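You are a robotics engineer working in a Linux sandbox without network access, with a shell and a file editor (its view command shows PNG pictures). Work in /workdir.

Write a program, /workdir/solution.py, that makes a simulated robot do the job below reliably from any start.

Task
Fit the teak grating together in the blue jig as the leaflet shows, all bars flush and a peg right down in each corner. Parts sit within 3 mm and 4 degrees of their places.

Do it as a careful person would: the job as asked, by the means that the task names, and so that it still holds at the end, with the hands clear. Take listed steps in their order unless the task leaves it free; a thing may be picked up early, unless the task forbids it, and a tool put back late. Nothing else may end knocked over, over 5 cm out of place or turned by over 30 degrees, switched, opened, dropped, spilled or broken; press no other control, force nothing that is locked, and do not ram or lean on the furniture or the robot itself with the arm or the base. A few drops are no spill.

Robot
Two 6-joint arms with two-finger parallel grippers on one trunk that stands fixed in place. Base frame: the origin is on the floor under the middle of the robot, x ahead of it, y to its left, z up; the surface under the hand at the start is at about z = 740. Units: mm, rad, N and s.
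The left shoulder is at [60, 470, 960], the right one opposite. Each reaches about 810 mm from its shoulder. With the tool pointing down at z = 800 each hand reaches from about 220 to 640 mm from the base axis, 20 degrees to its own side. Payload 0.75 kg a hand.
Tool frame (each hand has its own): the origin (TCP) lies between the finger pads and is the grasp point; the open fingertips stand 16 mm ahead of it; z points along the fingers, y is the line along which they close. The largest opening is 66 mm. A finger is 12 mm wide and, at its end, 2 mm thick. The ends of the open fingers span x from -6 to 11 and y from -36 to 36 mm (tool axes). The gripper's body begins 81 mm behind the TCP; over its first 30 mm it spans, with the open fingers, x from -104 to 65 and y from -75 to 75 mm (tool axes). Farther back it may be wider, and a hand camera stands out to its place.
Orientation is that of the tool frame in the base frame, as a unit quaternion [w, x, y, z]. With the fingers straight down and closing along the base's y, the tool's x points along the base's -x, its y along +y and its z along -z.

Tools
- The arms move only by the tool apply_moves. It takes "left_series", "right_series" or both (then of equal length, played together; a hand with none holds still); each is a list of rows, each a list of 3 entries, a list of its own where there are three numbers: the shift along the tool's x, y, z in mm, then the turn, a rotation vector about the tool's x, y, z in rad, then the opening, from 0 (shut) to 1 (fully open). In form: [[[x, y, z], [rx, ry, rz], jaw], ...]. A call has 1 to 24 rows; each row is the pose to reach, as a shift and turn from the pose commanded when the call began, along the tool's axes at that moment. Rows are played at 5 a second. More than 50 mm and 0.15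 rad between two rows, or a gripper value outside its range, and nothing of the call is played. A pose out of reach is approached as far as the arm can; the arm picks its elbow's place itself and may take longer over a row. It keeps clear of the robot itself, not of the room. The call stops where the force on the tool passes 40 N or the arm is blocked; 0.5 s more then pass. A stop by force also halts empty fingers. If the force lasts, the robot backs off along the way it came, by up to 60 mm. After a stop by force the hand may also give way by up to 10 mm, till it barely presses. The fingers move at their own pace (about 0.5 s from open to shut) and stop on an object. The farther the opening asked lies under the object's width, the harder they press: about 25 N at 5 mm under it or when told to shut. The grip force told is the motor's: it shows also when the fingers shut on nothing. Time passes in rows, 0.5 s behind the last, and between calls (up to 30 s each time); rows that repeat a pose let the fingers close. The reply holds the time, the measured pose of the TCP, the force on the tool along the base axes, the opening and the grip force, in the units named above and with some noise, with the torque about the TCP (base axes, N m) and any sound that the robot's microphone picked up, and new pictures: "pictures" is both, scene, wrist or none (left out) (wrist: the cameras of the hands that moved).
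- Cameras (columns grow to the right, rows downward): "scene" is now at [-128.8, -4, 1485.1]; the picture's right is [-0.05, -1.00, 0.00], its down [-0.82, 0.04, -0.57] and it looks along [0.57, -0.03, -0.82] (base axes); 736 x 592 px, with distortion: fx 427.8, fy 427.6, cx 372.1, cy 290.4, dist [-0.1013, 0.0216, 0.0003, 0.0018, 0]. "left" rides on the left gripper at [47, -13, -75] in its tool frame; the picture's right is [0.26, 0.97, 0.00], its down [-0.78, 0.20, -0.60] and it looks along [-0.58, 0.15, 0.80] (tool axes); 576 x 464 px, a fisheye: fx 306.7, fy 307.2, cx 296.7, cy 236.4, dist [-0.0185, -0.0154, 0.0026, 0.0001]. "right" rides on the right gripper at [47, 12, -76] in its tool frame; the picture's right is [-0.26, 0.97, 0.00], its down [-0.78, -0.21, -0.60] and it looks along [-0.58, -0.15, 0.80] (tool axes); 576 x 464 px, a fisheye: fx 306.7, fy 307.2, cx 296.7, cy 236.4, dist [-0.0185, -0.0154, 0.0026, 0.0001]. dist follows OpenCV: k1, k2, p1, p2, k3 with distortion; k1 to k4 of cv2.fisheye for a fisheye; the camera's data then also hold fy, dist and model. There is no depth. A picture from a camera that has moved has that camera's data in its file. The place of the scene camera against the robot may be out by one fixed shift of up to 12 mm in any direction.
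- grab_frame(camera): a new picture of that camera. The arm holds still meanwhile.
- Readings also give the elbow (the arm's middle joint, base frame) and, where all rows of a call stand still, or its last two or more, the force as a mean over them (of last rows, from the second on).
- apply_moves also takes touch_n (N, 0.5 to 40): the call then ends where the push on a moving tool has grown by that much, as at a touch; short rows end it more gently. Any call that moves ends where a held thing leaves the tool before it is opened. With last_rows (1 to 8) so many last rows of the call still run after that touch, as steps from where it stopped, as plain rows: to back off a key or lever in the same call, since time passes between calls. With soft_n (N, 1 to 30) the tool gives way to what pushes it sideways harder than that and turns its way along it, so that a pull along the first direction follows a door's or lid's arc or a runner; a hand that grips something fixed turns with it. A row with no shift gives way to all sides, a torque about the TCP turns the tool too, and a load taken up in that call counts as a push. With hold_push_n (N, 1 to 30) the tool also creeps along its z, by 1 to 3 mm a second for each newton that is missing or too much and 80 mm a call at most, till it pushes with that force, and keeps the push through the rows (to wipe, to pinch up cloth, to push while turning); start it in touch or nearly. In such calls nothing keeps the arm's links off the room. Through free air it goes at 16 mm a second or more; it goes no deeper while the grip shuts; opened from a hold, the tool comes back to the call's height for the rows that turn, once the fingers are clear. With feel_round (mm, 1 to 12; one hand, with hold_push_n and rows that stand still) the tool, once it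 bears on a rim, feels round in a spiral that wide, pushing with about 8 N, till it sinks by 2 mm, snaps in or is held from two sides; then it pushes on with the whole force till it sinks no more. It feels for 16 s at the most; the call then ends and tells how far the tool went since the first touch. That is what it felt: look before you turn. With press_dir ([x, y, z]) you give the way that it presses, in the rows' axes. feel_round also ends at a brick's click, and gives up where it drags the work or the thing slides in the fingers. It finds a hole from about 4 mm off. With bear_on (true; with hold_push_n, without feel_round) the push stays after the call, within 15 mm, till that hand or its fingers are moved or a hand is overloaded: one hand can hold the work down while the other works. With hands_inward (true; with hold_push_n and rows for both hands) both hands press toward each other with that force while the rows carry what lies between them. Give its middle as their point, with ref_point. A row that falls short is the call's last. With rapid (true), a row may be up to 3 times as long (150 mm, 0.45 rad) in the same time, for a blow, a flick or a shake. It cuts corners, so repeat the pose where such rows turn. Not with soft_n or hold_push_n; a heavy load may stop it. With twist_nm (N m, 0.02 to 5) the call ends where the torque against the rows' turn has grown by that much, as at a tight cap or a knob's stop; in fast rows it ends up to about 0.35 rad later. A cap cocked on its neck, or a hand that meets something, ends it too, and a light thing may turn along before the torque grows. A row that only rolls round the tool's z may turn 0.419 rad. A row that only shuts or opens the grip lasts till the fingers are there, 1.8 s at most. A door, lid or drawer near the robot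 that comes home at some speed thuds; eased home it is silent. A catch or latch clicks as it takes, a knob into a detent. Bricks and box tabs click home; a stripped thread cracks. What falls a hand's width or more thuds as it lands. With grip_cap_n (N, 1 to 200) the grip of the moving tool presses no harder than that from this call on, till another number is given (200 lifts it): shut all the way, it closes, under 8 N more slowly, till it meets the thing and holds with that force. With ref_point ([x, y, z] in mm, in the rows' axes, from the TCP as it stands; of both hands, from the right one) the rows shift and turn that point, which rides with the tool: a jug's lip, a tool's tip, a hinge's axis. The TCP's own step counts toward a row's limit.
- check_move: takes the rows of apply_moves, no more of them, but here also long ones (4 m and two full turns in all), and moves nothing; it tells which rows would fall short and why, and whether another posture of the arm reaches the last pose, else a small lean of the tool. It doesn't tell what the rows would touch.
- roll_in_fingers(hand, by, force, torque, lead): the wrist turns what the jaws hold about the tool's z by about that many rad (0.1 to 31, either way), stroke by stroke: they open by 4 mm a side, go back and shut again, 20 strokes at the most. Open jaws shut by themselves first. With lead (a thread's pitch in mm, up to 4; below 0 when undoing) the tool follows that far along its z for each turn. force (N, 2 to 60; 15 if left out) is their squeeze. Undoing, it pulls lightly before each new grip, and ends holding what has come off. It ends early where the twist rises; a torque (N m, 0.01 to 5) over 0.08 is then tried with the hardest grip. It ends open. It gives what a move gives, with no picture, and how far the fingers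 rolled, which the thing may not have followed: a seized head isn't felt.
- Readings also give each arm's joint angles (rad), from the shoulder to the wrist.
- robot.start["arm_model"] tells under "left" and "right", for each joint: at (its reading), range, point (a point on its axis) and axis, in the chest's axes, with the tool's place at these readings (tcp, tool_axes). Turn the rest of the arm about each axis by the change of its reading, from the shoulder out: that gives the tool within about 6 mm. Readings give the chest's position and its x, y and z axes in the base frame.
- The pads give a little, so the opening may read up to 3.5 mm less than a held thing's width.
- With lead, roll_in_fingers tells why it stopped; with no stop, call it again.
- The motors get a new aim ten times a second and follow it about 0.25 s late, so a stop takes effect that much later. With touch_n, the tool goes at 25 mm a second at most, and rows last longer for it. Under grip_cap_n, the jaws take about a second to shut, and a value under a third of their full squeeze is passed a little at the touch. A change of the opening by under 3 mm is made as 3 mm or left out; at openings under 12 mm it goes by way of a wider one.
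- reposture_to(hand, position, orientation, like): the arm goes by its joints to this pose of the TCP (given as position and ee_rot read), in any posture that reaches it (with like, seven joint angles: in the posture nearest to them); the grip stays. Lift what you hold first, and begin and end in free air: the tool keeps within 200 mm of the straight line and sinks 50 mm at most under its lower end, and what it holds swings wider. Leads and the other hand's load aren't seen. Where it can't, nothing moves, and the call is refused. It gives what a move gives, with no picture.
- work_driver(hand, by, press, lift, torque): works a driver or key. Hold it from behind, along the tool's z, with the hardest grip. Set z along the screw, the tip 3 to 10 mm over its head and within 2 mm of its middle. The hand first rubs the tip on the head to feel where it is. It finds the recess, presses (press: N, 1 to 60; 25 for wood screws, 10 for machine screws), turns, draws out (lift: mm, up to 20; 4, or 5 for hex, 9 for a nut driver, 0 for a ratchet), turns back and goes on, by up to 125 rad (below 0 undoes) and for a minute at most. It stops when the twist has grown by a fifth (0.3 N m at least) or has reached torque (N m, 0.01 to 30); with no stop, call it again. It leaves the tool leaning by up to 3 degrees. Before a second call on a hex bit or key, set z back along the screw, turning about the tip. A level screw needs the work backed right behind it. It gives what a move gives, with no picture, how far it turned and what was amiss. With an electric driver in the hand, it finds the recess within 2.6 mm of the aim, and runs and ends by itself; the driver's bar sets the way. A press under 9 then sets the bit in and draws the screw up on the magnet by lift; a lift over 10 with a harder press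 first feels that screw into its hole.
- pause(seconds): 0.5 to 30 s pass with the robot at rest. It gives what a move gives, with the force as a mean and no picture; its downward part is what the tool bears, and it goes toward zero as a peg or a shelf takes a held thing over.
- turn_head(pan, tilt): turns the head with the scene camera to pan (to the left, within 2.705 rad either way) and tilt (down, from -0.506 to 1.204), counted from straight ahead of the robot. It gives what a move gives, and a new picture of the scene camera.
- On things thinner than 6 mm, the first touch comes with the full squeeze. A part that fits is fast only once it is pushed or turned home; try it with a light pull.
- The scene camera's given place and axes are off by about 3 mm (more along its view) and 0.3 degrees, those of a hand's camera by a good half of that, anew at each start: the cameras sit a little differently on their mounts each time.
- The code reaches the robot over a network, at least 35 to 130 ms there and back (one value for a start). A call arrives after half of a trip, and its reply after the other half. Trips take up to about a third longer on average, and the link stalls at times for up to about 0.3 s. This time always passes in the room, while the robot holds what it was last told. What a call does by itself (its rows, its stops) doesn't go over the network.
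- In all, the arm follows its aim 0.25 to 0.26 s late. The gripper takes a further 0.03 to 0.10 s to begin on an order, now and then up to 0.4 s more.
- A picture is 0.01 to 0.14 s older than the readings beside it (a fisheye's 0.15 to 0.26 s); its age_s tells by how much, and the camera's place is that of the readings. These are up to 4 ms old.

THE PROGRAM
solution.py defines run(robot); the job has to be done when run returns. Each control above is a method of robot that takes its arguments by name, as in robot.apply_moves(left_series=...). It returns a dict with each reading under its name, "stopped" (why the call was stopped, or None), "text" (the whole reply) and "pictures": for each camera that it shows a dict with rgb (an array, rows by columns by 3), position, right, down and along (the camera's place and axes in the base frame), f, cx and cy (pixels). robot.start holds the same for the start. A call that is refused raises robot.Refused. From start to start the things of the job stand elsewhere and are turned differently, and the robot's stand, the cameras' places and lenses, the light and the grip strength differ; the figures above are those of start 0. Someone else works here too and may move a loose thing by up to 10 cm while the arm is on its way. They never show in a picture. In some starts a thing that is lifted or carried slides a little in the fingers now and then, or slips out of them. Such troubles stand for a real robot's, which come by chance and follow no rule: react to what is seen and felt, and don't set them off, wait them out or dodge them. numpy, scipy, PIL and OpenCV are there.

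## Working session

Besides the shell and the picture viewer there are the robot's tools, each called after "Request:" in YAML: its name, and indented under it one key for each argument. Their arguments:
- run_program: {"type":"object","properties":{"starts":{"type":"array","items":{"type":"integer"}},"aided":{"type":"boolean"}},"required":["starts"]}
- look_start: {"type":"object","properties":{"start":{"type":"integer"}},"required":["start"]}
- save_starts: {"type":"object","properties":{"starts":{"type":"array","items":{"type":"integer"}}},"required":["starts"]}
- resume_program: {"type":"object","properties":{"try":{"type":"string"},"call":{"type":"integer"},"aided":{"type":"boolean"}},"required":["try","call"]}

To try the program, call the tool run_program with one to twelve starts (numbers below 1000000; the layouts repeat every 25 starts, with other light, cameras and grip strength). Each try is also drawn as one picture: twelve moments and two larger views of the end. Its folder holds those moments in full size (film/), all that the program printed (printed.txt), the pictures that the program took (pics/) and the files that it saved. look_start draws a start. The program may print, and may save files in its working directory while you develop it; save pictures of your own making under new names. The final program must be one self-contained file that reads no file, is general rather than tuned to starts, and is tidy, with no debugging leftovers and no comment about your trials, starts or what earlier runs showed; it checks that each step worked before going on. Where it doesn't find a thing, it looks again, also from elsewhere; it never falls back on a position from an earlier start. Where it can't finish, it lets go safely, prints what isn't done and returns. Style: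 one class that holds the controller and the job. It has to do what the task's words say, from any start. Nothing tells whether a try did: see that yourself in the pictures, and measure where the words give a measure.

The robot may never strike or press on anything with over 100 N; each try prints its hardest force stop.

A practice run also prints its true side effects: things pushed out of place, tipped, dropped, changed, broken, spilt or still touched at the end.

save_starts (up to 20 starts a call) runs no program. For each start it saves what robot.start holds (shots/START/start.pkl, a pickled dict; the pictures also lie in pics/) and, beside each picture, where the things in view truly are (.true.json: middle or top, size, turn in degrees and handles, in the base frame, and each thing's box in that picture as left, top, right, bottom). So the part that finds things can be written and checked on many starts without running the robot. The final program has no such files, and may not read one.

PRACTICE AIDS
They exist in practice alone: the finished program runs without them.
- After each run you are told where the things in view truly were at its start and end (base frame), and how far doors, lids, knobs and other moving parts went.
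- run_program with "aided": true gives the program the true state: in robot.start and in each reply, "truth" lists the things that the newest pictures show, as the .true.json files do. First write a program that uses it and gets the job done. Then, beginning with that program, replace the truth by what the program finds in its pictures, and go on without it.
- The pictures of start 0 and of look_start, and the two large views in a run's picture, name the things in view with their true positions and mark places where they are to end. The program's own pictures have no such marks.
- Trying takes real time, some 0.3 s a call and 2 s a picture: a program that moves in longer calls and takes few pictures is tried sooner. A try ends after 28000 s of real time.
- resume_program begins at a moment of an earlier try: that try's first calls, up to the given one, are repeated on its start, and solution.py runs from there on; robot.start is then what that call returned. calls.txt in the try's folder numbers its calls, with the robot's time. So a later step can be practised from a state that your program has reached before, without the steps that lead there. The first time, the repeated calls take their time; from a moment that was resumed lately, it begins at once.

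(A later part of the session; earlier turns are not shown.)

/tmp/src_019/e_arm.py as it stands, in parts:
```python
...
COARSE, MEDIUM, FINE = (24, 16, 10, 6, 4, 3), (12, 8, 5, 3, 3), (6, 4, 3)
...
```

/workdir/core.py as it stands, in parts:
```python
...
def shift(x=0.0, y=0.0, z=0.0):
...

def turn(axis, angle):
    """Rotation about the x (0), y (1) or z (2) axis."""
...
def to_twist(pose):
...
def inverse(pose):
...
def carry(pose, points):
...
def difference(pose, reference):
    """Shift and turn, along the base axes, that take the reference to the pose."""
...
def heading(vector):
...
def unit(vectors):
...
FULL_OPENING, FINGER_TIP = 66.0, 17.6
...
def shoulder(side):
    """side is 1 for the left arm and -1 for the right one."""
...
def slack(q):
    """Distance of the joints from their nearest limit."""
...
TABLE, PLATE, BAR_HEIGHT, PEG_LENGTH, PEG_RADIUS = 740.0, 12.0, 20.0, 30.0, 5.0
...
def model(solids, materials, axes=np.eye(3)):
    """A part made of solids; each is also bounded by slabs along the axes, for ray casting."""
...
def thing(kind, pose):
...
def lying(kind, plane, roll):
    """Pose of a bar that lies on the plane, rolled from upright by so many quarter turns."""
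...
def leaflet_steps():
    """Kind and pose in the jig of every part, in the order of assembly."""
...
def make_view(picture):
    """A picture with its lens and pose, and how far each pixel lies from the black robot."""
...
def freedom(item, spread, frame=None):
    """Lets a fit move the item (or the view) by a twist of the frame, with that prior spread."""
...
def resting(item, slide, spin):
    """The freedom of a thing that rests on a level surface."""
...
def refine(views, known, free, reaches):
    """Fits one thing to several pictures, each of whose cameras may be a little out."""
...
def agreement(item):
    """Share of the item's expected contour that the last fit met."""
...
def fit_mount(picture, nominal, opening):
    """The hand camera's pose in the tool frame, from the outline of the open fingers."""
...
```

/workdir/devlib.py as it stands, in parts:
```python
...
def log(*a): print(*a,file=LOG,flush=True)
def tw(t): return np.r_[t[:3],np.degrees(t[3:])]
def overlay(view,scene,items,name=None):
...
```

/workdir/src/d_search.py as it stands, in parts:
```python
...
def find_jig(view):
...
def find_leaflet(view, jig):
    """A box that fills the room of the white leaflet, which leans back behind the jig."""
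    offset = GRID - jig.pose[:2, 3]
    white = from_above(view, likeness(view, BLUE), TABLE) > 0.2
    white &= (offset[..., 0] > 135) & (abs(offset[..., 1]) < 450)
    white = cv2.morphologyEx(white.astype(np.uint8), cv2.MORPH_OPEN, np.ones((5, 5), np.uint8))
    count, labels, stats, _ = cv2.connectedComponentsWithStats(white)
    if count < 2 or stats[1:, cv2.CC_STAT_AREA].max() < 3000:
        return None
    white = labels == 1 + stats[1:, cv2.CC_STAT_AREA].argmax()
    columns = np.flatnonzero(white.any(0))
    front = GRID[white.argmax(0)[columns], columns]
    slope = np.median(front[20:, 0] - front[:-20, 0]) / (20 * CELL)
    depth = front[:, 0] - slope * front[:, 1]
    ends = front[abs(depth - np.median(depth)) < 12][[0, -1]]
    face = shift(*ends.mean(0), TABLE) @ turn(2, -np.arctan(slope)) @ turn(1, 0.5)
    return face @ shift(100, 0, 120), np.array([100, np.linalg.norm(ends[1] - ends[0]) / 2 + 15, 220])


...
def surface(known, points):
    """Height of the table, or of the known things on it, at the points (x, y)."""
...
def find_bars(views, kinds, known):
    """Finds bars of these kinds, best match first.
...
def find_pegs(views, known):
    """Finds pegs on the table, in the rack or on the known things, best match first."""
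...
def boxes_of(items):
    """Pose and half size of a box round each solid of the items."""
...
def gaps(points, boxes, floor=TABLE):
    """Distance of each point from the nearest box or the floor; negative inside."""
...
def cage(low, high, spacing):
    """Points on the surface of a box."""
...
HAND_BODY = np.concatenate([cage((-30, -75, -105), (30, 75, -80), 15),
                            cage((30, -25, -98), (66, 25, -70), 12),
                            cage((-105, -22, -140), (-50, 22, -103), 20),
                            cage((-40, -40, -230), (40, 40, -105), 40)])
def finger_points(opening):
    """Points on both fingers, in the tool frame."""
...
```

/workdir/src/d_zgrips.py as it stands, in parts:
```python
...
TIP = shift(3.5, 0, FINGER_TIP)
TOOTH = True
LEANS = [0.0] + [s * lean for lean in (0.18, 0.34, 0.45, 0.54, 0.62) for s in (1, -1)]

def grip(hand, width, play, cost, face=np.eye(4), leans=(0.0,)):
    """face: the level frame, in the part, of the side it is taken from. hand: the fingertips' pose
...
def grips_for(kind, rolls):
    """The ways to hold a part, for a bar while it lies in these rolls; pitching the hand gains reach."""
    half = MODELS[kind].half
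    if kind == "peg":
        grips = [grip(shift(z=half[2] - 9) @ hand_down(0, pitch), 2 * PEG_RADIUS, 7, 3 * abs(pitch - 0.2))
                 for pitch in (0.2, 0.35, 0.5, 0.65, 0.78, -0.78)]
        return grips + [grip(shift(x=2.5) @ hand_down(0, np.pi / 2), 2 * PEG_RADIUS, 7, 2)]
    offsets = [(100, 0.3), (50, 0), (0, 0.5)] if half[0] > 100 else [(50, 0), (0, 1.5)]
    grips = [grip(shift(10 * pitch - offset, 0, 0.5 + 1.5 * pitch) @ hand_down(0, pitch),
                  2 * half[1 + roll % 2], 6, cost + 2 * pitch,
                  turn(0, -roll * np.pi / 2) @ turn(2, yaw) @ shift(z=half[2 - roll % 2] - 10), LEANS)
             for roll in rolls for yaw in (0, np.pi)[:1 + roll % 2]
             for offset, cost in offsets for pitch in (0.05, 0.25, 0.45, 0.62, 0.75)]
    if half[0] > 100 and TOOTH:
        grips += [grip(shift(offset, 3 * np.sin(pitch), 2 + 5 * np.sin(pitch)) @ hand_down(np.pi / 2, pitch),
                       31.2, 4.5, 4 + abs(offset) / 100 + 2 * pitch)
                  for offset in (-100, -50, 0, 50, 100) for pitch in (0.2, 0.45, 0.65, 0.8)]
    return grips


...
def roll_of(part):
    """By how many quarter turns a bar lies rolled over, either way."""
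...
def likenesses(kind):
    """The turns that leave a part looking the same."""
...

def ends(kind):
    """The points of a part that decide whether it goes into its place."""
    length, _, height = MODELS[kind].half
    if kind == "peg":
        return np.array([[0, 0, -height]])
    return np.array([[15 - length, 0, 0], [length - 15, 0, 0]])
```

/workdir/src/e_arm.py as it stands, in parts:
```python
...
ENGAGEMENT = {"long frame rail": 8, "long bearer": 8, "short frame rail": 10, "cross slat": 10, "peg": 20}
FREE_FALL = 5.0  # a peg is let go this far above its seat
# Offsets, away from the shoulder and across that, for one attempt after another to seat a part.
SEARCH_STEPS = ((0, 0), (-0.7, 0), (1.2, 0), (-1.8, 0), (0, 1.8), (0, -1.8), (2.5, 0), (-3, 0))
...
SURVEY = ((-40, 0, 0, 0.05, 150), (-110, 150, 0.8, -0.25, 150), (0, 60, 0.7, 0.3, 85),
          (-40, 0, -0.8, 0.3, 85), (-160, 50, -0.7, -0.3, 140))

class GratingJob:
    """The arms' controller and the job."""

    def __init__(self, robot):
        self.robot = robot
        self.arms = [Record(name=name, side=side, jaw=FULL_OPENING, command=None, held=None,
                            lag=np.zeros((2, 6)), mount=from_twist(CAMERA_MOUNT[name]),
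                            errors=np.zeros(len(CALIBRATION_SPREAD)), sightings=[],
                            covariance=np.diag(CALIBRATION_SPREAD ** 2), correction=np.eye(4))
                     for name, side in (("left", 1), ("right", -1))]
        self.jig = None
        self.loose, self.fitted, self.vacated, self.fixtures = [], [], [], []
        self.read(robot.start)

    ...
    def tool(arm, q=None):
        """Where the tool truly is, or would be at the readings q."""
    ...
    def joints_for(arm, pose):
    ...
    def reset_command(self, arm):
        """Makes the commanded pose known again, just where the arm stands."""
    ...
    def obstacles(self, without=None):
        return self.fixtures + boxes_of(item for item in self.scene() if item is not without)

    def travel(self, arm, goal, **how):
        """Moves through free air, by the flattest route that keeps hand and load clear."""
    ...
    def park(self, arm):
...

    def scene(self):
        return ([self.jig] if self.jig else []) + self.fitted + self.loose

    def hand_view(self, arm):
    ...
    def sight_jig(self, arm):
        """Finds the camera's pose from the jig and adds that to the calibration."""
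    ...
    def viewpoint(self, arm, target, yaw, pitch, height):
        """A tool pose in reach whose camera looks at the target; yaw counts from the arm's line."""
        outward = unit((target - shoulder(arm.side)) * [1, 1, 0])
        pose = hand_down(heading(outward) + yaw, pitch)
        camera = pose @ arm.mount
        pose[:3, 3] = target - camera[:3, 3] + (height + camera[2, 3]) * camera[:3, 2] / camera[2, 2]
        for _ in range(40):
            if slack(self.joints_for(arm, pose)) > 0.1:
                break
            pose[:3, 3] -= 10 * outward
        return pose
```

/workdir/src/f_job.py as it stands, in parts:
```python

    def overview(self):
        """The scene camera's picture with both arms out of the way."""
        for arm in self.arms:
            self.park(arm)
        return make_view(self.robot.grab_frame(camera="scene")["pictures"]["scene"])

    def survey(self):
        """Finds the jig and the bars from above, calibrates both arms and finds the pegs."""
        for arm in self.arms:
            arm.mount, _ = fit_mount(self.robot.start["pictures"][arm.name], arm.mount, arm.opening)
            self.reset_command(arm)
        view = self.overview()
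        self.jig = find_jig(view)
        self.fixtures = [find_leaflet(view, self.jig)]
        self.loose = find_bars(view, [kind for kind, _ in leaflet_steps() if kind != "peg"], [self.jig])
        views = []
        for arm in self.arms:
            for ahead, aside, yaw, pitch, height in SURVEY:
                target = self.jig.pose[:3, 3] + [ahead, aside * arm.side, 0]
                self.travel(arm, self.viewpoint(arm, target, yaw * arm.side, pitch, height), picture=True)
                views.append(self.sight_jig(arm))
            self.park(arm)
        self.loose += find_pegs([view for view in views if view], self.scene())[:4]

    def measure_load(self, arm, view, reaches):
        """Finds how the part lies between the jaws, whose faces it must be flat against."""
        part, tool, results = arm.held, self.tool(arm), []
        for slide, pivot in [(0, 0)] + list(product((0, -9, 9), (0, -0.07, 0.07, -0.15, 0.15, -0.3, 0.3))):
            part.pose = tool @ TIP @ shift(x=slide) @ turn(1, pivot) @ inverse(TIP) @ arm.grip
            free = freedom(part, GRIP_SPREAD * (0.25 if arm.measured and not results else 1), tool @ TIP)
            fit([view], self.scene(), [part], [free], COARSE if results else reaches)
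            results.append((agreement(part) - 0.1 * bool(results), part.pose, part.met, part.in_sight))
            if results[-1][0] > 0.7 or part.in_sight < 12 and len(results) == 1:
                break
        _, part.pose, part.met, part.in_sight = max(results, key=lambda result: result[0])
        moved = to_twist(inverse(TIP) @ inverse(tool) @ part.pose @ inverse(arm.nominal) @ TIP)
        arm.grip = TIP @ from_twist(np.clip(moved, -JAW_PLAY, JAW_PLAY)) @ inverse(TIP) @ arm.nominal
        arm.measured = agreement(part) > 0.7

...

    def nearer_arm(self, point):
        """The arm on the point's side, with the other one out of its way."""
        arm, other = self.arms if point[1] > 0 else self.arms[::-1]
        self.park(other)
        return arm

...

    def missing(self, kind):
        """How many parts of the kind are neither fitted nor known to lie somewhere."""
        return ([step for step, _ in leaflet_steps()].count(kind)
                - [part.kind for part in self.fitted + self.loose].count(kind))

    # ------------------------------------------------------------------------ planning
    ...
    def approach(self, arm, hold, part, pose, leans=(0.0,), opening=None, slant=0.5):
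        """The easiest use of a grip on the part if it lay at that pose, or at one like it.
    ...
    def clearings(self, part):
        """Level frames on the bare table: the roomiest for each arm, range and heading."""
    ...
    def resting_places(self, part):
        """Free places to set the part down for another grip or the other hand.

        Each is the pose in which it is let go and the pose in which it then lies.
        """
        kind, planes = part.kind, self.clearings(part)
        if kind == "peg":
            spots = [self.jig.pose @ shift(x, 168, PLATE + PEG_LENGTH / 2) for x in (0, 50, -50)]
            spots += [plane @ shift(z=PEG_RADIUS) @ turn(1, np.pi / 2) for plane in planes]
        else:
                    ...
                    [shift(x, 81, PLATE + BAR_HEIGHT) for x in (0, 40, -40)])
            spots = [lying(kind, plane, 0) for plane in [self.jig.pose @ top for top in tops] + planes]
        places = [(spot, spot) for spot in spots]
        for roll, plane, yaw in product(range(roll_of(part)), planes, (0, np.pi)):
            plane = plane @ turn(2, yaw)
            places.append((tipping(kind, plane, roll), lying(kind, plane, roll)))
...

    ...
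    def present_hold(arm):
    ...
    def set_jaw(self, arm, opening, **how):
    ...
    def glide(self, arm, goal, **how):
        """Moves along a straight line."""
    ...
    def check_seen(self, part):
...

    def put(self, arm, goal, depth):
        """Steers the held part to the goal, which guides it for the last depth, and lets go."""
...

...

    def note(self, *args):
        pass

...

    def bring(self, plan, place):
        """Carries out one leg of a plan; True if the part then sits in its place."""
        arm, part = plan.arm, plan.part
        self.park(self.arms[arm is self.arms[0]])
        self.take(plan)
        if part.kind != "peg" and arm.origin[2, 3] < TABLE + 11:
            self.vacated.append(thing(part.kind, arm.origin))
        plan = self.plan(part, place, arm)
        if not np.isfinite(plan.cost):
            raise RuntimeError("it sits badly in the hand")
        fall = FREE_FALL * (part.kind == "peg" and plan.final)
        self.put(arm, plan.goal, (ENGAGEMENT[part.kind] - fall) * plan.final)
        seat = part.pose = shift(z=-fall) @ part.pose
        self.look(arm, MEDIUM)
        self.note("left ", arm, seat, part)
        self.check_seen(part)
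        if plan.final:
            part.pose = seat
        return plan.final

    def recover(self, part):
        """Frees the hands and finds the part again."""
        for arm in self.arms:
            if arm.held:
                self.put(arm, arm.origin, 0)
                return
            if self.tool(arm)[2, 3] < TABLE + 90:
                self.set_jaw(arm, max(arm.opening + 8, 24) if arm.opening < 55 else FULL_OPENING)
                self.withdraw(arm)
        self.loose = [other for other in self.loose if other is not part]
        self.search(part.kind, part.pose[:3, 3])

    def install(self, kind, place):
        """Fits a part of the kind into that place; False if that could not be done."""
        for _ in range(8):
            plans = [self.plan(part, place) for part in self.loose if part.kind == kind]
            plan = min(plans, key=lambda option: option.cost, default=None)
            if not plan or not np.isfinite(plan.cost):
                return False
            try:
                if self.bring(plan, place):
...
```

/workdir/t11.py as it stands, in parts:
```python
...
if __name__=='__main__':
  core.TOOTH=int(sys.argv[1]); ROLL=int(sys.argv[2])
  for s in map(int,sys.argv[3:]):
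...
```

```bash
cd /workdir && python - <<'E'
def sub(f,a,b,n=1):
    s=open(f).read(); assert s.count(a)>=1,(f,a); open(f,'w').write(s.replace(a,b) if n==0 else s.replace(a,b,n))
def between(f,a,b,new):
    s=open(f).read(); i=s.index(a); j=s.index(b,i) if b else len(s); open(f,'w').write(s[:i]+new+s[j:])
G='src/d_zgrips.py'; F='src/f_job.py'; E='src/e_arm.py'
sub(G,'TOOTH = True\n',''); sub(G,' and TOOTH','')
sub(F,'''        kind, planes = part.kind, self.clearings(part)
        if kind == "peg":''','''        kind, planes, rolled = part.kind, self.clearings(part), roll_of(part)
        if kind == "peg":''')
sub(F,'''            spots = [lying(kind, plane, 0) for plane in [self.jig.pose @ top for top in tops] + planes]
''','''            spots = [lying(kind, plane, roll) for roll in {0, rolled}
                     for plane in [self.jig.pose @ top for top in tops] + planes]
''')
sub(F,'product(range(roll_of(part)), planes','product(range(rolled), planes')

between(F,'    def overview(','    def measure_load(','''    def overview(self):
        """The scene camera's picture with both arms out of the way."""
        for arm in self.arms:
            self.park(arm)
        return make_view(self.robot.grab_frame(camera="scene")["pictures"]["scene"])

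    def survey(self):
        """Finds the jig and the bars from above, calibrates both arms and finds the pegs."""
        for arm in self.arms:
            arm.mount, _ = fit_mount(self.robot.start["pictures"][arm.name], arm.mount, arm.opening)
            self.reset_command(arm)
        for head in HEAD_POSES:
            if head:
                self.robot.turn_head(pan=head[0], tilt=head[1])
            view = self.overview()
            self.jig = find_jig(view)
            if self.jig:
                break
        else:
            raise RuntimeError("the jig is nowhere to be seen")
        self.fixtures = [find_leaflet(view, self.jig)]
        self.loose = find_bars([view], [kind for kind, _ in leaflet_steps() if kind != "peg"], [self.jig])
        views = []
        for arm in self.arms:
            for ahead, aside, yaw, pitch, height in SURVEY:
                target = self.jig.pose[:3, 3] + [ahead, aside * arm.side, 0]
                self.travel(arm, self.viewpoint(arm, target, yaw * arm.side, pitch, height), picture=True)
                views.append(self.sight_jig(arm))
            self.park(arm)
            if len(arm.sightings) < 3:
                raise RuntimeError(f"the {arm.name} hand's camera does not make out the jig")
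        self.loose += find_pegs([view for view in views if view], self.scene())[:4]
        corners = np.concatenate([carry(item.pose, item.model.edges[:, 0]) for item in self.scene()])
        self.area = corners[:, :2].min(0), corners[:, :2].max(0)

''')
between(F,'    def nearer_arm(','    def missing(','''    def look_round(self, point):
        """Pictures of a spot from several sides, by the hand on its side of the table."""
        arm, other = self.arms if point[1] > 0 else self.arms[::-1]
        self.park(other)
        arm.jaw, views = FULL_OPENING, []
        for yaw, pitch in ((0.9, 0.3), (0, 0.25), (-0.9, 0.3), (0, -0.2)):
            self.travel(arm, self.viewpoint(arm, np.r_[point[:2], TABLE], yaw, pitch, 140), picture=True)
            views.append(self.look(arm))
        return views

    def search(self, kind, place):
        """Looks for missing parts of a kind: from above, then closely, ever farther from the last seen."""
        above, spots = self.overview(), [self.last_seen]
        for part in [part for part in self.loose if part.kind != "peg" and part.pose[2, 3] < TABLE + 16]:
            if agreement(refine([above], self.scene(part), resting(thing(part.kind, part.pose), 6, 0.04),
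                                (4, 3, 3))) < 0.3:
                self.forget(part)
        if kind != "peg":
            bars = find_bars([above], [kind] * self.missing(kind), self.scene())
            spots = [bar.pose[:2, 3] for bar in bars] + spots
        raster = product(*(np.linspace(low + 50, high - 50, int((high - low) / 170) + 1)
                           for low, high in zip(*self.area)))
        for spot in spots + sorted(raster, key=lambda point: np.linalg.norm(point - self.last_seen)):
            views, seated = self.look_round(spot), thing(kind, place)
            refine(views, self.scene(), freedom(seated, [1, 1, 3, 0.01, 0.01, 0.005]), FINE)
            if seated.met > 40 and agreement(seated) > 0.7:
                found = [seated]
            elif kind == "peg":
                found = find_pegs(views, self.scene())[:self.missing(kind)]
            else:
                found = find_bars(views, [kind] * self.missing(kind), self.scene())
            self.loose += found
            if found:
                return found
        return []

    def forget(self, part):
        self.loose = [other for other in self.loose if other is not part]

''')
sub(E,'''    def scene(self):
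        return ([self.jig] if self.jig else []) + self.fitted + self.loose
''','''    def scene(self, without=None):
        return [item for item in [self.jig] + self.fitted + self.loose if item and item is not without]
''')
sub(E,"boxes_of(item for item in self.scene() if item is not without)","boxes_of(self.scene(without))")
sub(E,'''        self.jig = None
''','''        self.jig = self.area = self.last_seen = None
''')
sub(E,'''

class GratingJob''','''HEAD_POSES = (None, (0, 0.9), (0.4, 0.9), (-0.4, 0.9))


class GratingJob''')
sub(E,'''        for _ in range(40):
            if slack(self.joints_for(arm, pose)) > 0.1:
                break
''','''        points, boxes = np.r_[finger_points(FULL_OPENING), HAND_BODY], self.obstacles()
        for _ in range(40):
            if slack(self.joints_for(arm, pose)) > 0.1 and gaps(carry(pose, points), boxes).min() > 15:
                break
''')
between(F,'    def put(','    def note(','''    def put(self, arm, release, rest, depth=0):
        """Steers the held part to where it is let go; its place guides it for the last depth."""
        part = arm.held
        for opening in (arm.hold.opening, arm.hold.width + 5):
            way = self.approach(arm, self.present_hold(arm), part, release, opening=opening, slant=0.85)
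            if np.isfinite(way.cost):
                release = release @ way.like
                break
        else:
            raise RuntimeError("it sits badly in the hand")
        outward = unit((release[:3, 3] - shoulder(arm.side))[:2])
        self.travel(arm, shift(z=depth + 25) @ release @ inverse(arm.grip), picture=True)
        arm.measured = False
        self.look(arm)
        for out, aside in SEARCH_STEPS if depth else SEARCH_STEPS[:2]:
            offset = out * outward + aside * outward[::-1] * [-1, 1]
            if self.seat(arm, release, depth, offset) < max(depth - 4, 4):
                break
            self.glide(arm, shift(z=depth + 14) @ release @ inverse(arm.grip), picture=True)
        else:
            raise RuntimeError("it would not go down")
        arm.held, part.pose, tool = None, rest, self.tool(arm)
        on_edge = abs(tool[2, 1]) > 0.5
        self.set_jaw(arm, arm.hold.width + 5 if on_edge else opening)
        if on_edge:  # the upper finger draws it over
            self.glide(arm, shift(*30 * unit(tool[:2, 1]) * -np.sign(tool[2, 1])) @ tool)
        self.withdraw(arm)

    def withdraw(self, arm):
        self.glide(arm, shift(z=20) @ self.tool(arm))
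        arm.jaw = FULL_OPENING
        self.glide(arm, shift(z=25) @ self.tool(arm), picture=True)

    def let_go(self, arm):
        """Sets down what the hand still holds, if need be on whatever is below, and lifts the hand clear."""
        part = arm.held
        if part:
            try:
                self.put(arm, arm.origin, arm.origin)
            except RuntimeError:
                if arm.held:
                    skin = carry(part.pose, cage(-part.model.half, part.model.half, 5))
                    room = (skin[:, 2] - surface(self.scene(part), skin[:, :2])).min()
                    arm.held = None
                    self.glide(arm, shift(z=-room) @ self.tool(arm))
                self.last_seen = part.pose[:2, 3]
                self.forget(part)
        if arm.jaw < FULL_OPENING:
            self.set_jaw(arm, min(max(arm.opening + 8, arm.jaw), FULL_OPENING))
            self.withdraw(arm)

''')
between(F,'    def bring(',None,'''    def bring(self, plan, place):
        """Carries out one leg of a plan."""
        arm, part = plan.arm, plan.part
        self.park(self.arms[arm is self.arms[0]])
        self.take(plan)
        if part.kind != "peg" and arm.origin[2, 3] < TABLE + 16:
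            plane = shift(*arm.origin[:2, 3], TABLE) @ turn(2, heading(arm.origin[:2, 0]))
            self.vacated.append((part.model.half[0], plane))
        plan = self.plan(part, place, arm)
        if not np.isfinite(plan.cost):
            raise RuntimeError("it sits badly in the hand")
        guided = ENGAGEMENT[part.kind] - FREE_FALL * (part.kind == "peg")
        self.put(arm, plan.release, plan.rest, guided * plan.final)
        self.look(arm, MEDIUM if plan.final else COARSE)
        self.note("left ", arm, plan.rest, part)
        self.check_seen(part)
        if plan.final:
            part.pose = place

    def install(self, kind, place):
        """Fits a part of the kind into that place; False if that could not be done."""
        parts, lost = [], False
        for _ in range(MOST_TRIES):
            part = None
            try:
                for arm in self.arms:
                    self.let_go(arm)
                if self.missing(kind) and (lost or self.missing(kind) == self.to_do(kind)):
                    parts, lost = self.search(kind, place), False
                parts = ([part for part in parts if any(part is other for other in self.loose)]
                         or [part for part in self.loose if part.kind == kind])
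                if not parts:
                    return False
                part = min(parts, key=lambda option: distance_from(option, place))
                if distance_from(part, place) > 2.5:
                    plan = min((self.plan(part, place) for part in parts), key=lambda option: option.cost)
                    if not np.isfinite(plan.cost):
                        print(f"{kind}: out of reach")
                        return False
                    parts = [part := plan.part]
                    self.bring(plan, place)
                if distance_from(part, place) <= 2.5:
                    part.pose = place
                    self.forget(part)
                    self.fitted.append(part)
                    return True
            except (RuntimeError, self.robot.Refused) as trouble:
                print(f"{kind}: {trouble}")
                lost = True
                if part and not any(arm.held for arm in self.arms):
                    self.last_seen = part.pose[:2, 3]
                    self.forget(part)
        return False

    def run(self):
        steps = leaflet_steps()
        try:
            self.survey()
            self.last_seen = self.jig.pose[:2, 3] - [170, 0]
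            for kind, place in steps:
                if not self.install(kind, self.jig.pose @ place):
                    break
            for arm in self.arms:
                self.let_go(arm)
            for arm in self.arms:
                self.park(arm)
        except (RuntimeError, self.robot.Refused) as trouble:
            print(f"Stopped: {trouble}")
        undone = [kind for kind, _ in steps[len(self.fitted):]]
        print("Not fitted: " + ", ".join(undone) if undone else "The grating is together.")


def run(robot):
    GratingJob(robot).run()
''')
sub(F,'''    def missing(self, kind):
        """How many parts of the kind are neither fitted nor known to lie somewhere."""
        return ([step for step, _ in leaflet_steps()].count(kind)
                - [part.kind for part in self.fitted + self.loose].count(kind))
''','''    def to_do(self, kind):
        return [step for step, _ in leaflet_steps()[len(self.fitted):]].count(kind)

    def missing(self, kind):
        """How many parts of the kind are neither fitted nor known to lie somewhere."""
        return self.to_do(kind) - [part.kind for part in self.loose].count(kind)
''')
sub(E,'''FREE_FALL = 5.0''','''MOST_TRIES = 14  # legs and fresh starts for one part
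FREE_FALL = 5.0''')
sub(G,'''def ends(kind):''','''def distance_from(part, place):
    """How far the worst corner of the part lies from where it would in its place."""
    half = part.model.half * ([0, 0, 1] if part.kind == "peg" else 1)
    corners = np.array(list(product((-1, 1), repeat=3))) * half
    return min(np.linalg.norm(carry(part.pose @ like, corners) - carry(place, corners), axis=1).max()
               for like in likenesses(part.kind))


def ends(kind):''')
sub('src/d_search.py','''    if count < 2 or stats[1:, cv2.CC_STAT_AREA].max() < 3000:
        return None
''','''    if count < 2 or stats[1:, cv2.CC_STAT_AREA].max() < 3000:
        return shift(*jig.pose[:3, 3] + [140, 0, 0]) @ turn(1, 0.5) @ shift(100, 0, 120), np.array([100, 260, 220])
''')
E
cat > devrun.py <<'E'
MOVES=[];READS=[]
class Dev(GratingJob):
    n=0; stops=0; troubles=0; calls=0; phase=''; cur=None; ms=[]; nr=0; legs=0; seats=0; events=[]
    def read(s,reply):
        s.calls+=1; super().read(reply)
        if reply['stopped']:
            s.stops+='left the tool' not in reply['stopped']
            log('   !!STOP',reply['stopped'][:70],reply['time_s'],'call',s.calls-1)
        if s.stops>5: raise SystemExit
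    def look(s,arm,*a,**k):
        c0=s.tool(arm); g0=arm.held and arm.grip; v=super().look(arm,*a,**k); s.n+=1; name=f'l{s.n:03d}'
        overlay(v,s.scene(),[i for i in s.scene() if np.linalg.norm(i.pose[:3,3]-v.pose[:3,3])<380],name)
        p=s.cur.part if s.cur else None
        log('     ',name,f"t{s.reply['time_s']:.0f}",'cam',tw(difference(s.tool(arm),c0)),f'jig {s.jig.met}/{s.jig.in_sight}',p and f'part {p.met}/{p.in_sight}',tw(to_twist(inverse(TIP)@arm.grip@inverse(g0)@TIP)) if arm.held else '')
        return v
    def aim(s,arm,goal,points,height,tol,*a):
        s.ms=[]; super().aim(arm,goal,points,height,tol,*a); s.miss(arm,goal,points)
        log('      aim',tol,np.array(s.ms),'h',round((carry(s.tool(arm),points)-carry(goal,points))[:,2].mean(),1))
    def miss(s,*a):
        m=super().miss(*a); s.ms.append(m); return m
    def seat(s,*a):
        s.seats+=1; return super().seat(*a)
    def take(s,plan):
        s.legs+=1; s.cur=plan; h=inverse(plan.hold.face)@plan.hold.pose@TIP; w=s.approach(plan.arm,plan.hold,plan.part,plan.part.pose,plan.hold.leans)
        log('TAKE',len(s.fitted),plan.part.kind,plan.part.pose[:3,3],'roll',roll_of(plan.part),plan.arm.name,'final' if plan.final else 'STAGE' if plan.release is plan.rest else 'TIP','cost',round(plan.cost,1),'at',h[:3,3],'pitch',round(np.arctan2(h[0,2]+h[1,2],-h[2,2]),2),'w',plan.hold.width,'lean',round((plan.part.pose@w.tool)[2,1],2),'call',s.calls-1,f"t{s.reply['time_s']:.0f}")
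        super().take(plan); log('  took opening',plan.arm.opening,tw(to_twist(inverse(TIP)@plan.arm.grip@plan.hold.pose@TIP)))
    def bring(s,*a):
        try: super().bring(*a)
        except RuntimeError as e:
            log('TROUBLE',e,'at',s.cur.part.pose[:3,3],'call',s.calls-1); s.troubles+=1
            if s.troubles>6: raise SystemExit
            raise
    def look_round(s,point):
        s.nr+=1
        if s.nr>10: raise SystemExit
        V=super().look_round(point); log('ROUND',s.nr,np.array(point))
        pickle.dump(dict(views=[{**vars(v),'rgb':v.rgb.astype(np.uint8),'clear':v.clear.astype(np.float16)} for v in V],known=[(i.kind,i.pose) for i in s.scene()],kind=s.skind),open(f'round{s.nr}.pkl','wb')); return V
    def search(s,kind,place):
        s.skind=kind; log('SEARCH',kind,s.last_seen,'missing',s.missing(kind)); F=super().search(kind,place)
        log('FOUND',[(p.pose[:3,3].round(),Rotation.from_matrix(p.pose[:3,:3]).as_euler('ZYX',degrees=True).round(),f'{p.met}/{p.in_sight}') for p in F]); return F
    def note(s,tag,a,place,part=None):
        pose=s.tool(a)@a.grip if a.held else part.pose; e=ends((a.held or part).kind); o=unit((place[:3,3]-shoulder(a.side))*[1,1,0]); B=np.array([o,[-o[1],o[0],0],[0,0,1]])
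        log('   ',tag,((carry(pose,e)-carry(place,e))@B.T).ravel(),'F',(B@s.reply[a.name+'_force']).round())
def run(robot):
    J=Dev(robot)
    try: J.run()
    except SystemExit: print('gave up')
    finally: print('legs',J.legs,'seats',J.seats,'troubles',J.troubles,'fitted',len(J.fitted))
E
python build.py devlib.py devrun.py; sed -i 's/core.TOOTH=int(sys.argv\[1\]); //' t11.py; export OMP_NUM_THREADS=1; (python t11.py 1 1 8 > /tmp/a.txt & python t11.py 1 2 0 > /tmp/b.txt; wait); cat /tmp/a.txt /tmp/b.txt
```

```text
8 [580.  89.] 68s Lt(9) L^L(7) L^L(9) L^L(7) | R>L^L(12) R^R(9) R>L^L(13) R^L(11) R^L(11) LFAIL | 
0 [516. -58.] 196s L^Lt(17) L^L^L(12) L^Lt(16) L^L^L(13) | R>L^L^L(17) R^R^R(13) R^R^R(15) R^R^R(13) R^R^R(12) R^R^R(17) | 
```

Request:
run_program:
  starts: [0]

```text
start 0: the program ran to its end; ended at 785 s after 376 calls; force stops 0; side effects: none; picture: runs/021_start0/film.png
truly, at the start (base frame, mm): long frame rail middle [544.0, 458.0, 750.0], turned 178.0 degrees; long bearer middle [620.0, 349.0, 750.0], turned 20.0 degrees; long bearer middle [367.0, 254.0, 750.0], turned 80.0 degrees; long frame rail middle [566.0, 219.0, 750.0], turned 5.0 degrees; short frame rail middle [406.0, -381.0, 750.0], turned -91.0 degrees; cross slat middle [330.0, -278.0, 750.0], turned -89.0 degrees; cross slat middle [462.0, -420.0, 750.0], turned -93.0 degrees; cross slat middle [514.0, -415.0, 750.0], turned -90.0 degrees; cross slat middle [752.0, -430.0, 750.0], turned -46.0 degrees; short frame rail middle [573.0, -386.0, 750.0], turned -85.0 degrees; oak peg middle [348.0, 15.0, 755.0], turned -90.0 degrees; oak peg middle [381.0, -53.0, 755.0], turned -30.0 degrees; oak peg middle [326.0, -124.0, 755.0], turned 51.0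 degrees; oak peg middle [486.0, -279.0, 755.0], turned 47.0 degrees
truly, at the end (base frame, mm): long frame rail middle [596.0, -60.0, 762.0], turned 90.0 degrees; long bearer middle [490.0, -60.0, 762.0], turned -90.0 degrees; long bearer middle [540.0, -60.0, 762.0], turned 90.0 degrees; long frame rail middle [434.0, -60.0, 762.0], turned -90.0 degrees; short frame rail middle [515.0, 71.0, 762.0], turned 0.0 degrees; cross slat middle [515.0, -85.0, 762.0], turned 0.0 degrees; cross slat middle [515.0, -35.0, 762.0], turned -180.0 degrees; cross slat middle [515.0, 15.0, 762.0], turned -180.0 degrees; cross slat middle [515.0, -135.0, 762.0], turned 0.0 degrees; short frame rail middle [515.0, -191.0, 762.0], turned -180.0 degrees; oak peg middle [595.0, -191.0, 767.0], turned -120.0 degrees; oak peg middle [434.0, 71.0, 767.0], turned -12.0 degrees; oak peg middle [434.0, -192.0, 767.0], turned 44.0 degrees
The grating is together.
legs 18 seats 20 troubles 0 fitted 14
```

Request:
run_program:
  starts: [27,28,29,30,31,32]

```text
start 27: the program ran to its end; ended at 792 s after 370 calls; force stops 0; side effects: none; picture: runs/022_start27/film.png
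truly, at the start (base frame, mm): long frame rail middle [584.0, 338.0, 750.0], turned -5.0 degrees; long bearer middle [527.0, 207.0, 750.0], turned -5.0 degrees; long bearer middle [581.0, 469.0, 750.0], turned -13.0 degrees; long frame rail middle [550.0, 280.0, 750.0], turned 0.0 degrees; short frame rail middle [438.0, -300.0, 750.0], turned -89.0 degrees; cross slat middle [377.0, -147.0, 750.0], turned 94.0 degrees; cross slat middle [520.0, -304.0, 750.0], turned 84.0 degrees; cross slat middle [375.0, -439.0, 750.0], turned 88.0 degrees; cross slat middle [718.0, -204.0, 750.0], turned 105.0 degrees; short frame rail middle [602.0, -357.0, 750.0], turned -102.0 degrees; oak peg middle [434.0, 115.0, 755.0], turned -166.0 degrees; oak peg middle [371.0, -4.0, 755.0], turned -138.0 degrees; oak peg middle [430.0, -117.0, 755.0], turned -39.0 degrees; oak peg middle [415.0, -174.0, 755.0], turned -52.0 degrees
truly, at the end (base frame, mm): long frame rail middle [646.0, -10.0, 762.0], turned -90.0 degrees; long bearer middle [540.0, -10.0, 762.0], turned -90.0 degrees; long bearer middle [590.0, -10.0, 762.0], turned -90.0 degrees; long frame rail middle [484.0, -10.0, 762.0], turned -90.0 degrees; short frame rail middle [565.0, -141.0, 762.0], turned 180.0 degrees; cross slat middle [565.0, 65.0, 762.0], turned -180.0 degrees; cross slat middle [565.0, 15.0, 762.0], turned 0.0 degrees; cross slat middle [565.0, -35.0, 762.0], turned 0.0 degrees; cross slat middle [740.0, -194.0, 749.0], turned 115.0 degrees; short frame rail middle [565.0, 121.0, 762.0], turned 0.0 degrees; oak peg middle [434.0, 115.0, 755.0], turned -166.0 degrees; oak peg middle [371.0, -4.0, 755.0], turned -138.0 degrees; oak peg middle [430.0, -117.0, 755.0], turned -39.0 degrees;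 oak peg middle [415.0, -174.0, 755.0], turned -52.0 degrees
cross slat: it would not go down
cross slat: it slipped out of the fingers
cross slat: out of reach
Not fitted: cross slat, peg, peg, peg, peg
legs 14 seats 21 troubles 2 fitted 9

start 28: the program ran to its end; ended at 831 s after 366 calls; force stops 0; side effects: none; picture: runs/022_start28/film.png
truly, at the start (base frame, mm): long frame rail middle [457.0, 453.0, 750.0], turned 1.0 degrees; long bearer middle [546.0, 146.0, 750.0], turned -1.0 degrees; long bearer middle [511.0, 350.0, 750.0], turned 5.0 degrees; long frame rail middle [566.0, 265.0, 750.0], turned -174.0 degrees; short frame rail middle [389.0, -354.0, 750.0], turned -87.0 degrees; cross slat middle [314.0, -240.0, 750.0], turned 87.0 degrees; cross slat middle [460.0, -419.0, 750.0], turned -100.0 degrees; cross slat middle [573.0, -408.0, 750.0], turned -76.0 degrees; cross slat middle [569.0, -267.0, 750.0], turned 177.0 degrees; short frame rail middle [709.0, -373.0, 750.0], turned -91.0 degrees; oak peg middle [359.0, 120.0, 755.0], turned -103.0 degrees; oak peg middle [331.0, 118.0, 755.0], turned -148.0 degrees; oak peg middle [306.0, -83.0, 755.0], turned 89.0 degrees; oak peg middle [384.0, -128.0, 755.0], turned 78.0 degrees
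truly, at the end (base frame, mm): long frame rail middle [434.0, -60.0, 762.0], turned -90.0 degrees; long bearer middle [540.0, -60.0, 762.0], turned -90.0 degrees; long bearer middle [490.0, -60.0, 762.0], turned -90.0 degrees; long frame rail middle [596.0, -60.0, 762.0], turned 90.0 degrees; short frame rail middle [515.0, 71.0, 762.0], turned 0.0 degrees; cross slat middle [515.0, -135.0, 762.0], turned -180.0 degrees; cross slat middle [515.0, -85.0, 762.0], turned -180.0 degrees; cross slat middle [515.0, 15.0, 762.0], turned 0.0 degrees; cross slat middle [515.0, -35.0, 762.0], turned -180.0 degrees; short frame rail middle [514.0, -191.0, 762.0], turned -180.0 degrees; oak peg middle [434.0, -192.0, 767.0], turned -74.0 degrees; oak peg middle [434.0, 71.0, 767.0], turned -129.0 degrees; oak peg middle [596.0, 71.0, 767.0], turned 93.0 degrees; oak peg middle [596.0, -191.0, 767.0], turned 62.0 degrees
cross slat: it slipped out of the fingers
The grating is together.
legs 17 seats 20 troubles 1 fitted 14

start 29: the program ran to its end; ended at 814 s after 367 calls; force stops 0; side effects: none; picture: runs/022_start29/film.png
truly, at the start (base frame, mm): long frame rail middle [681.0, 466.0, 750.0], turned 162.0 degrees; long bearer middle [549.0, 215.0, 750.0], turned -1.0 degrees; long bearer middle [591.0, 176.0, 750.0], turned 178.0 degrees; long frame rail middle [510.0, 276.0, 750.0], turned -4.0 degrees; short frame rail middle [452.0, -360.0, 750.0], turned -88.0 degrees; cross slat middle [401.0, -241.0, 750.0], turned -88.0 degrees; cross slat middle [522.0, -313.0, 750.0], turned -85.0 degrees; cross slat middle [743.0, -321.0, 750.0], turned -87.0 degrees; cross slat middle [641.0, -387.0, 750.0], turned -98.0 degrees; short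 frame rail middle [579.0, -415.0, 750.0], turned -85.0 degrees; oak peg middle [372.0, 129.0, 755.0], turned -129.0 degrees; oak peg middle [444.0, 9.0, 755.0], turned 6.0 degrees; oak peg middle [358.0, 43.0, 755.0], turned -168.0 degrees; oak peg middle [369.0, -15.0, 755.0], turned 159.0 degrees
truly, at the end (base frame, mm): long frame rail middle [646.0, -10.0, 762.0], turned 90.0 degrees; long bearer middle [540.0, -10.0, 762.0], turned -90.0 degrees; long bearer middle [590.0, -10.0, 762.0], turned 90.0 degrees; long frame rail middle [484.0, -10.0, 762.0], turned -90.0 degrees; short frame rail middle [564.0, -141.0, 762.0], turned -180.0 degrees; cross slat middle [565.0, 65.0, 762.0], turned 0.0 degrees; cross slat middle [565.0, 15.0, 762.0], turned 180.0 degrees; cross slat middle [565.0, -85.0, 762.0], turned 180.0 degrees; cross slat middle [565.0, -35.0, 762.0], turned 180.0 degrees; short frame rail middle [565.0, 121.0, 762.0], turned 180.0 degrees; oak peg middle [646.0, -141.0, 767.0], turned -160.0 degrees; oak peg middle [646.0, 121.0, 767.0], turned 50.0 degrees; oak peg middle [483.0, -141.0, 767.0], turned 158.0 degrees; oak peg middle [484.0, 121.0, 767.0], turned -170.0 degrees
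long frame rail: it is not where it was
The grating is together.
legs 17 seats 21 troubles 1 fitted 14

start 30: the program ran to its end; ended at 745 s after 253 calls; force stops 0; side effects: none; picture: runs/022_start30/film.png
truly, at the start (base frame, mm): long frame rail middle [506.0, 384.0, 750.0], turned 0.0 degrees; long bearer middle [568.0, 249.0, 750.0], turned -169.0 degrees; long bearer middle [554.0, 474.0, 750.0], turned -19.0 degrees; long frame rail middle [499.0, 327.0, 750.0], turned 0.0 degrees; short frame rail middle [398.0, -297.0, 750.0], turned -93.0 degrees; cross slat middle [343.0, -243.0, 750.0], turned -95.0 degrees; cross slat middle [457.0, -261.0, 750.0], turned -90.0 degrees; cross slat middle [555.0, -371.0, 750.0], turned -73.0 degrees; cross slat middle [580.0, -228.0, 750.0], turned 8.0 degrees; short frame rail middle [654.0, -391.0, 750.0], turned -81.0 degrees; oak peg middle [358.0, 149.0, 755.0], turned 42.0 degrees; oak peg middle [328.0, 78.0, 755.0], turned 13.0 degrees; oak peg middle [304.0, 127.0, 755.0], turned 162.0 degrees; oak peg middle [375.0, -33.0, 755.0], turned 128.0 degrees
truly, at the end (base frame, mm): long frame rail middle [434.0, 40.0, 762.0], turned -90.0 degrees; long bearer middle [490.0, 40.0, 762.0], turned 90.0 degrees; long bearer middle [540.0, 40.0, 762.0], turned -90.0 degrees; long frame rail middle [596.0, 40.0, 762.0], turned 90.0 degrees; short frame rail middle [515.0, 171.0, 762.0], turned 0.0 degrees; cross slat middle [343.0, -243.0, 750.0], turned -95.0 degrees; cross slat middle [457.0, -261.0, 750.0], turned -90.0 degrees; cross slat middle [555.0, -371.0, 750.0], turned -73.0 degrees; cross slat middle [513.0, 115.0, 772.0], turned -180.0 degrees; short frame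 rail middle [515.0, -91.0, 762.0], turned -180.0 degrees; oak peg middle [358.0, 149.0, 755.0], turned 42.0 degrees; oak peg middle [328.0, 78.0, 755.0], turned 13.0 degrees; oak peg middle [304.0, 127.0, 755.0], turned 162.0 degrees; oak peg middle [375.0, -33.0, 755.0], turned 128.0 degrees; grating leaflet middle [849.0, 74.0, 873.0], turned -92.0 degrees
long frame rail: it sits badly in the hand
long frame rail: it sits badly in the hand
cross slat: it slipped out of the fingers
gave up
legs 11 seats 8 troubles 3 fitted 6

start 31: the program ran to its end; ended at 764 s after 334 calls; force stops 0; side effects: none; picture: runs/022_start31/film.png
truly, at the start (base frame, mm): long frame rail middle [457.0, 444.0, 750.0], turned 0.0 degrees; long bearer middle [503.0, 305.0, 750.0], turned 5.0 degrees; long bearer middle [519.0, 540.0, 750.0], turned -11.0 degrees; long frame rail middle [470.0, 371.0, 750.0], turned -2.0 degrees; short frame rail middle [360.0, -343.0, 750.0], turned -130.0 degrees; cross slat middle [260.0, -81.0, 750.0], turned -88.0 degrees; cross slat middle [533.0, -215.0, 750.0], turned -95.0 degrees; cross slat middle [480.0, -251.0, 750.0], turned -95.0 degrees; cross slat middle [592.0, -259.0, 750.0], turned -101.0 degrees; short frame rail middle [667.0, -315.0, 750.0], turned -93.0 degrees; oak peg middle [318.0, 260.0, 755.0], turned 162.0 degrees; oak peg middle [268.0, 222.0, 755.0], turned -133.0 degrees; oak peg middle [317.0, 73.0, 755.0], turned 11.0 degrees; oak peg middle [343.0, 18.0, 755.0], turned -15.0 degrees
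truly, at the end (base frame, mm): long frame rail middle [384.0, 90.0, 762.0], turned -90.0 degrees; long bearer middle [440.0, 90.0, 762.0], turned -90.0 degrees; long bearer middle [490.0, 90.0, 762.0], turned -90.0 degrees; long frame rail middle [546.0, 90.0, 762.0], turned -90.0 degrees; short frame rail middle [465.0, 221.0, 762.0], turned 180.0 degrees; cross slat middle [465.0, 165.0, 762.0], turned 0.0 degrees; cross slat middle [465.0, 65.0, 762.0], turned 180.0 degrees; cross slat middle [465.0, 15.0, 762.0], turned 180.0 degrees; cross slat middle [465.0, 115.0, 762.0], turned 0.0 degrees; short frame rail middle [464.0, -41.0, 762.0], turned 180.0 degrees; oak peg middle [383.0, -41.0, 767.0], turned 136.0 degrees; oak peg middle [546.0, -41.0, 767.0], turned -31.0 degrees
The grating is together.
legs 16 seats 17 troubles 0 fitted 14

start 32: the program ran to its end; ended at 906 s after 426 calls; force stops 0; side effects: none; picture: runs/022_start32/film.png
truly, at the start (base frame, mm): long frame rail middle [526.0, 340.0, 750.0], turned -2.0 degrees; long bearer middle [597.0, 202.0, 750.0], turned 1.0 degrees; long bearer middle [593.0, 446.0, 750.0], turned 176.0 degrees; long frame rail middle [657.0, 264.0, 750.0], turned 0.0 degrees; short frame rail middle [451.0, -298.0, 750.0], turned -92.0 degrees; cross slat middle [374.0, -237.0, 750.0], turned -107.0 degrees; cross slat middle [507.0, -366.0, 750.0], turned -95.0 degrees; cross slat middle [562.0, -309.0, 750.0], turned -88.0 degrees; cross slat middle [700.0, -292.0, 750.0], turned -77.0 degrees; short frame rail middle [611.0, -377.0, 750.0], turned -88.0 degrees; oak peg middle [423.0, 216.0, 755.0], turned -3.0 degrees; oak peg middle [444.0, 72.0, 755.0], turned 119.0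 degrees; oak peg middle [374.0, -13.0, 755.0], turned 148.0 degrees; oak peg middle [350.0, -89.0, 755.0], turned 93.0 degrees
truly, at the end (base frame, mm): long frame rail middle [646.0, -10.0, 762.0], turned -90.0 degrees; long bearer middle [540.0, -10.0, 762.0], turned -90.0 degrees; long bearer middle [590.0, -10.0, 762.0], turned 90.0 degrees; long frame rail middle [484.0, -10.0, 762.0], turned -90.0 degrees; short frame rail middle [564.0, 121.0, 762.0], turned 0.0 degrees; cross slat middle [565.0, 65.0, 762.0], turned 0.0 degrees; cross slat middle [565.0, -35.0, 762.0], turned 180.0 degrees; cross slat middle [565.0, 15.0, 762.0], turned 180.0 degrees; cross slat middle [565.0, -85.0, 762.0], turned 180.0 degrees; short frame rail middle [565.0, -141.0, 762.0], turned 180.0 degrees; oak peg middle [484.0, 121.0, 767.0], turned -7.0 degrees; oak peg middle [484.0, -141.0, 767.0], turned 150.0 degrees; oak peg middle [646.0, -141.0, 767.0], turned 136.0 degrees; oak peg middle [646.0, 121.0, 767.0], turned 149.0 degrees
short frame rail: it slipped out of the fingers
The grating is together.
legs 19 seats 24 troubles 1 fitted 14
```

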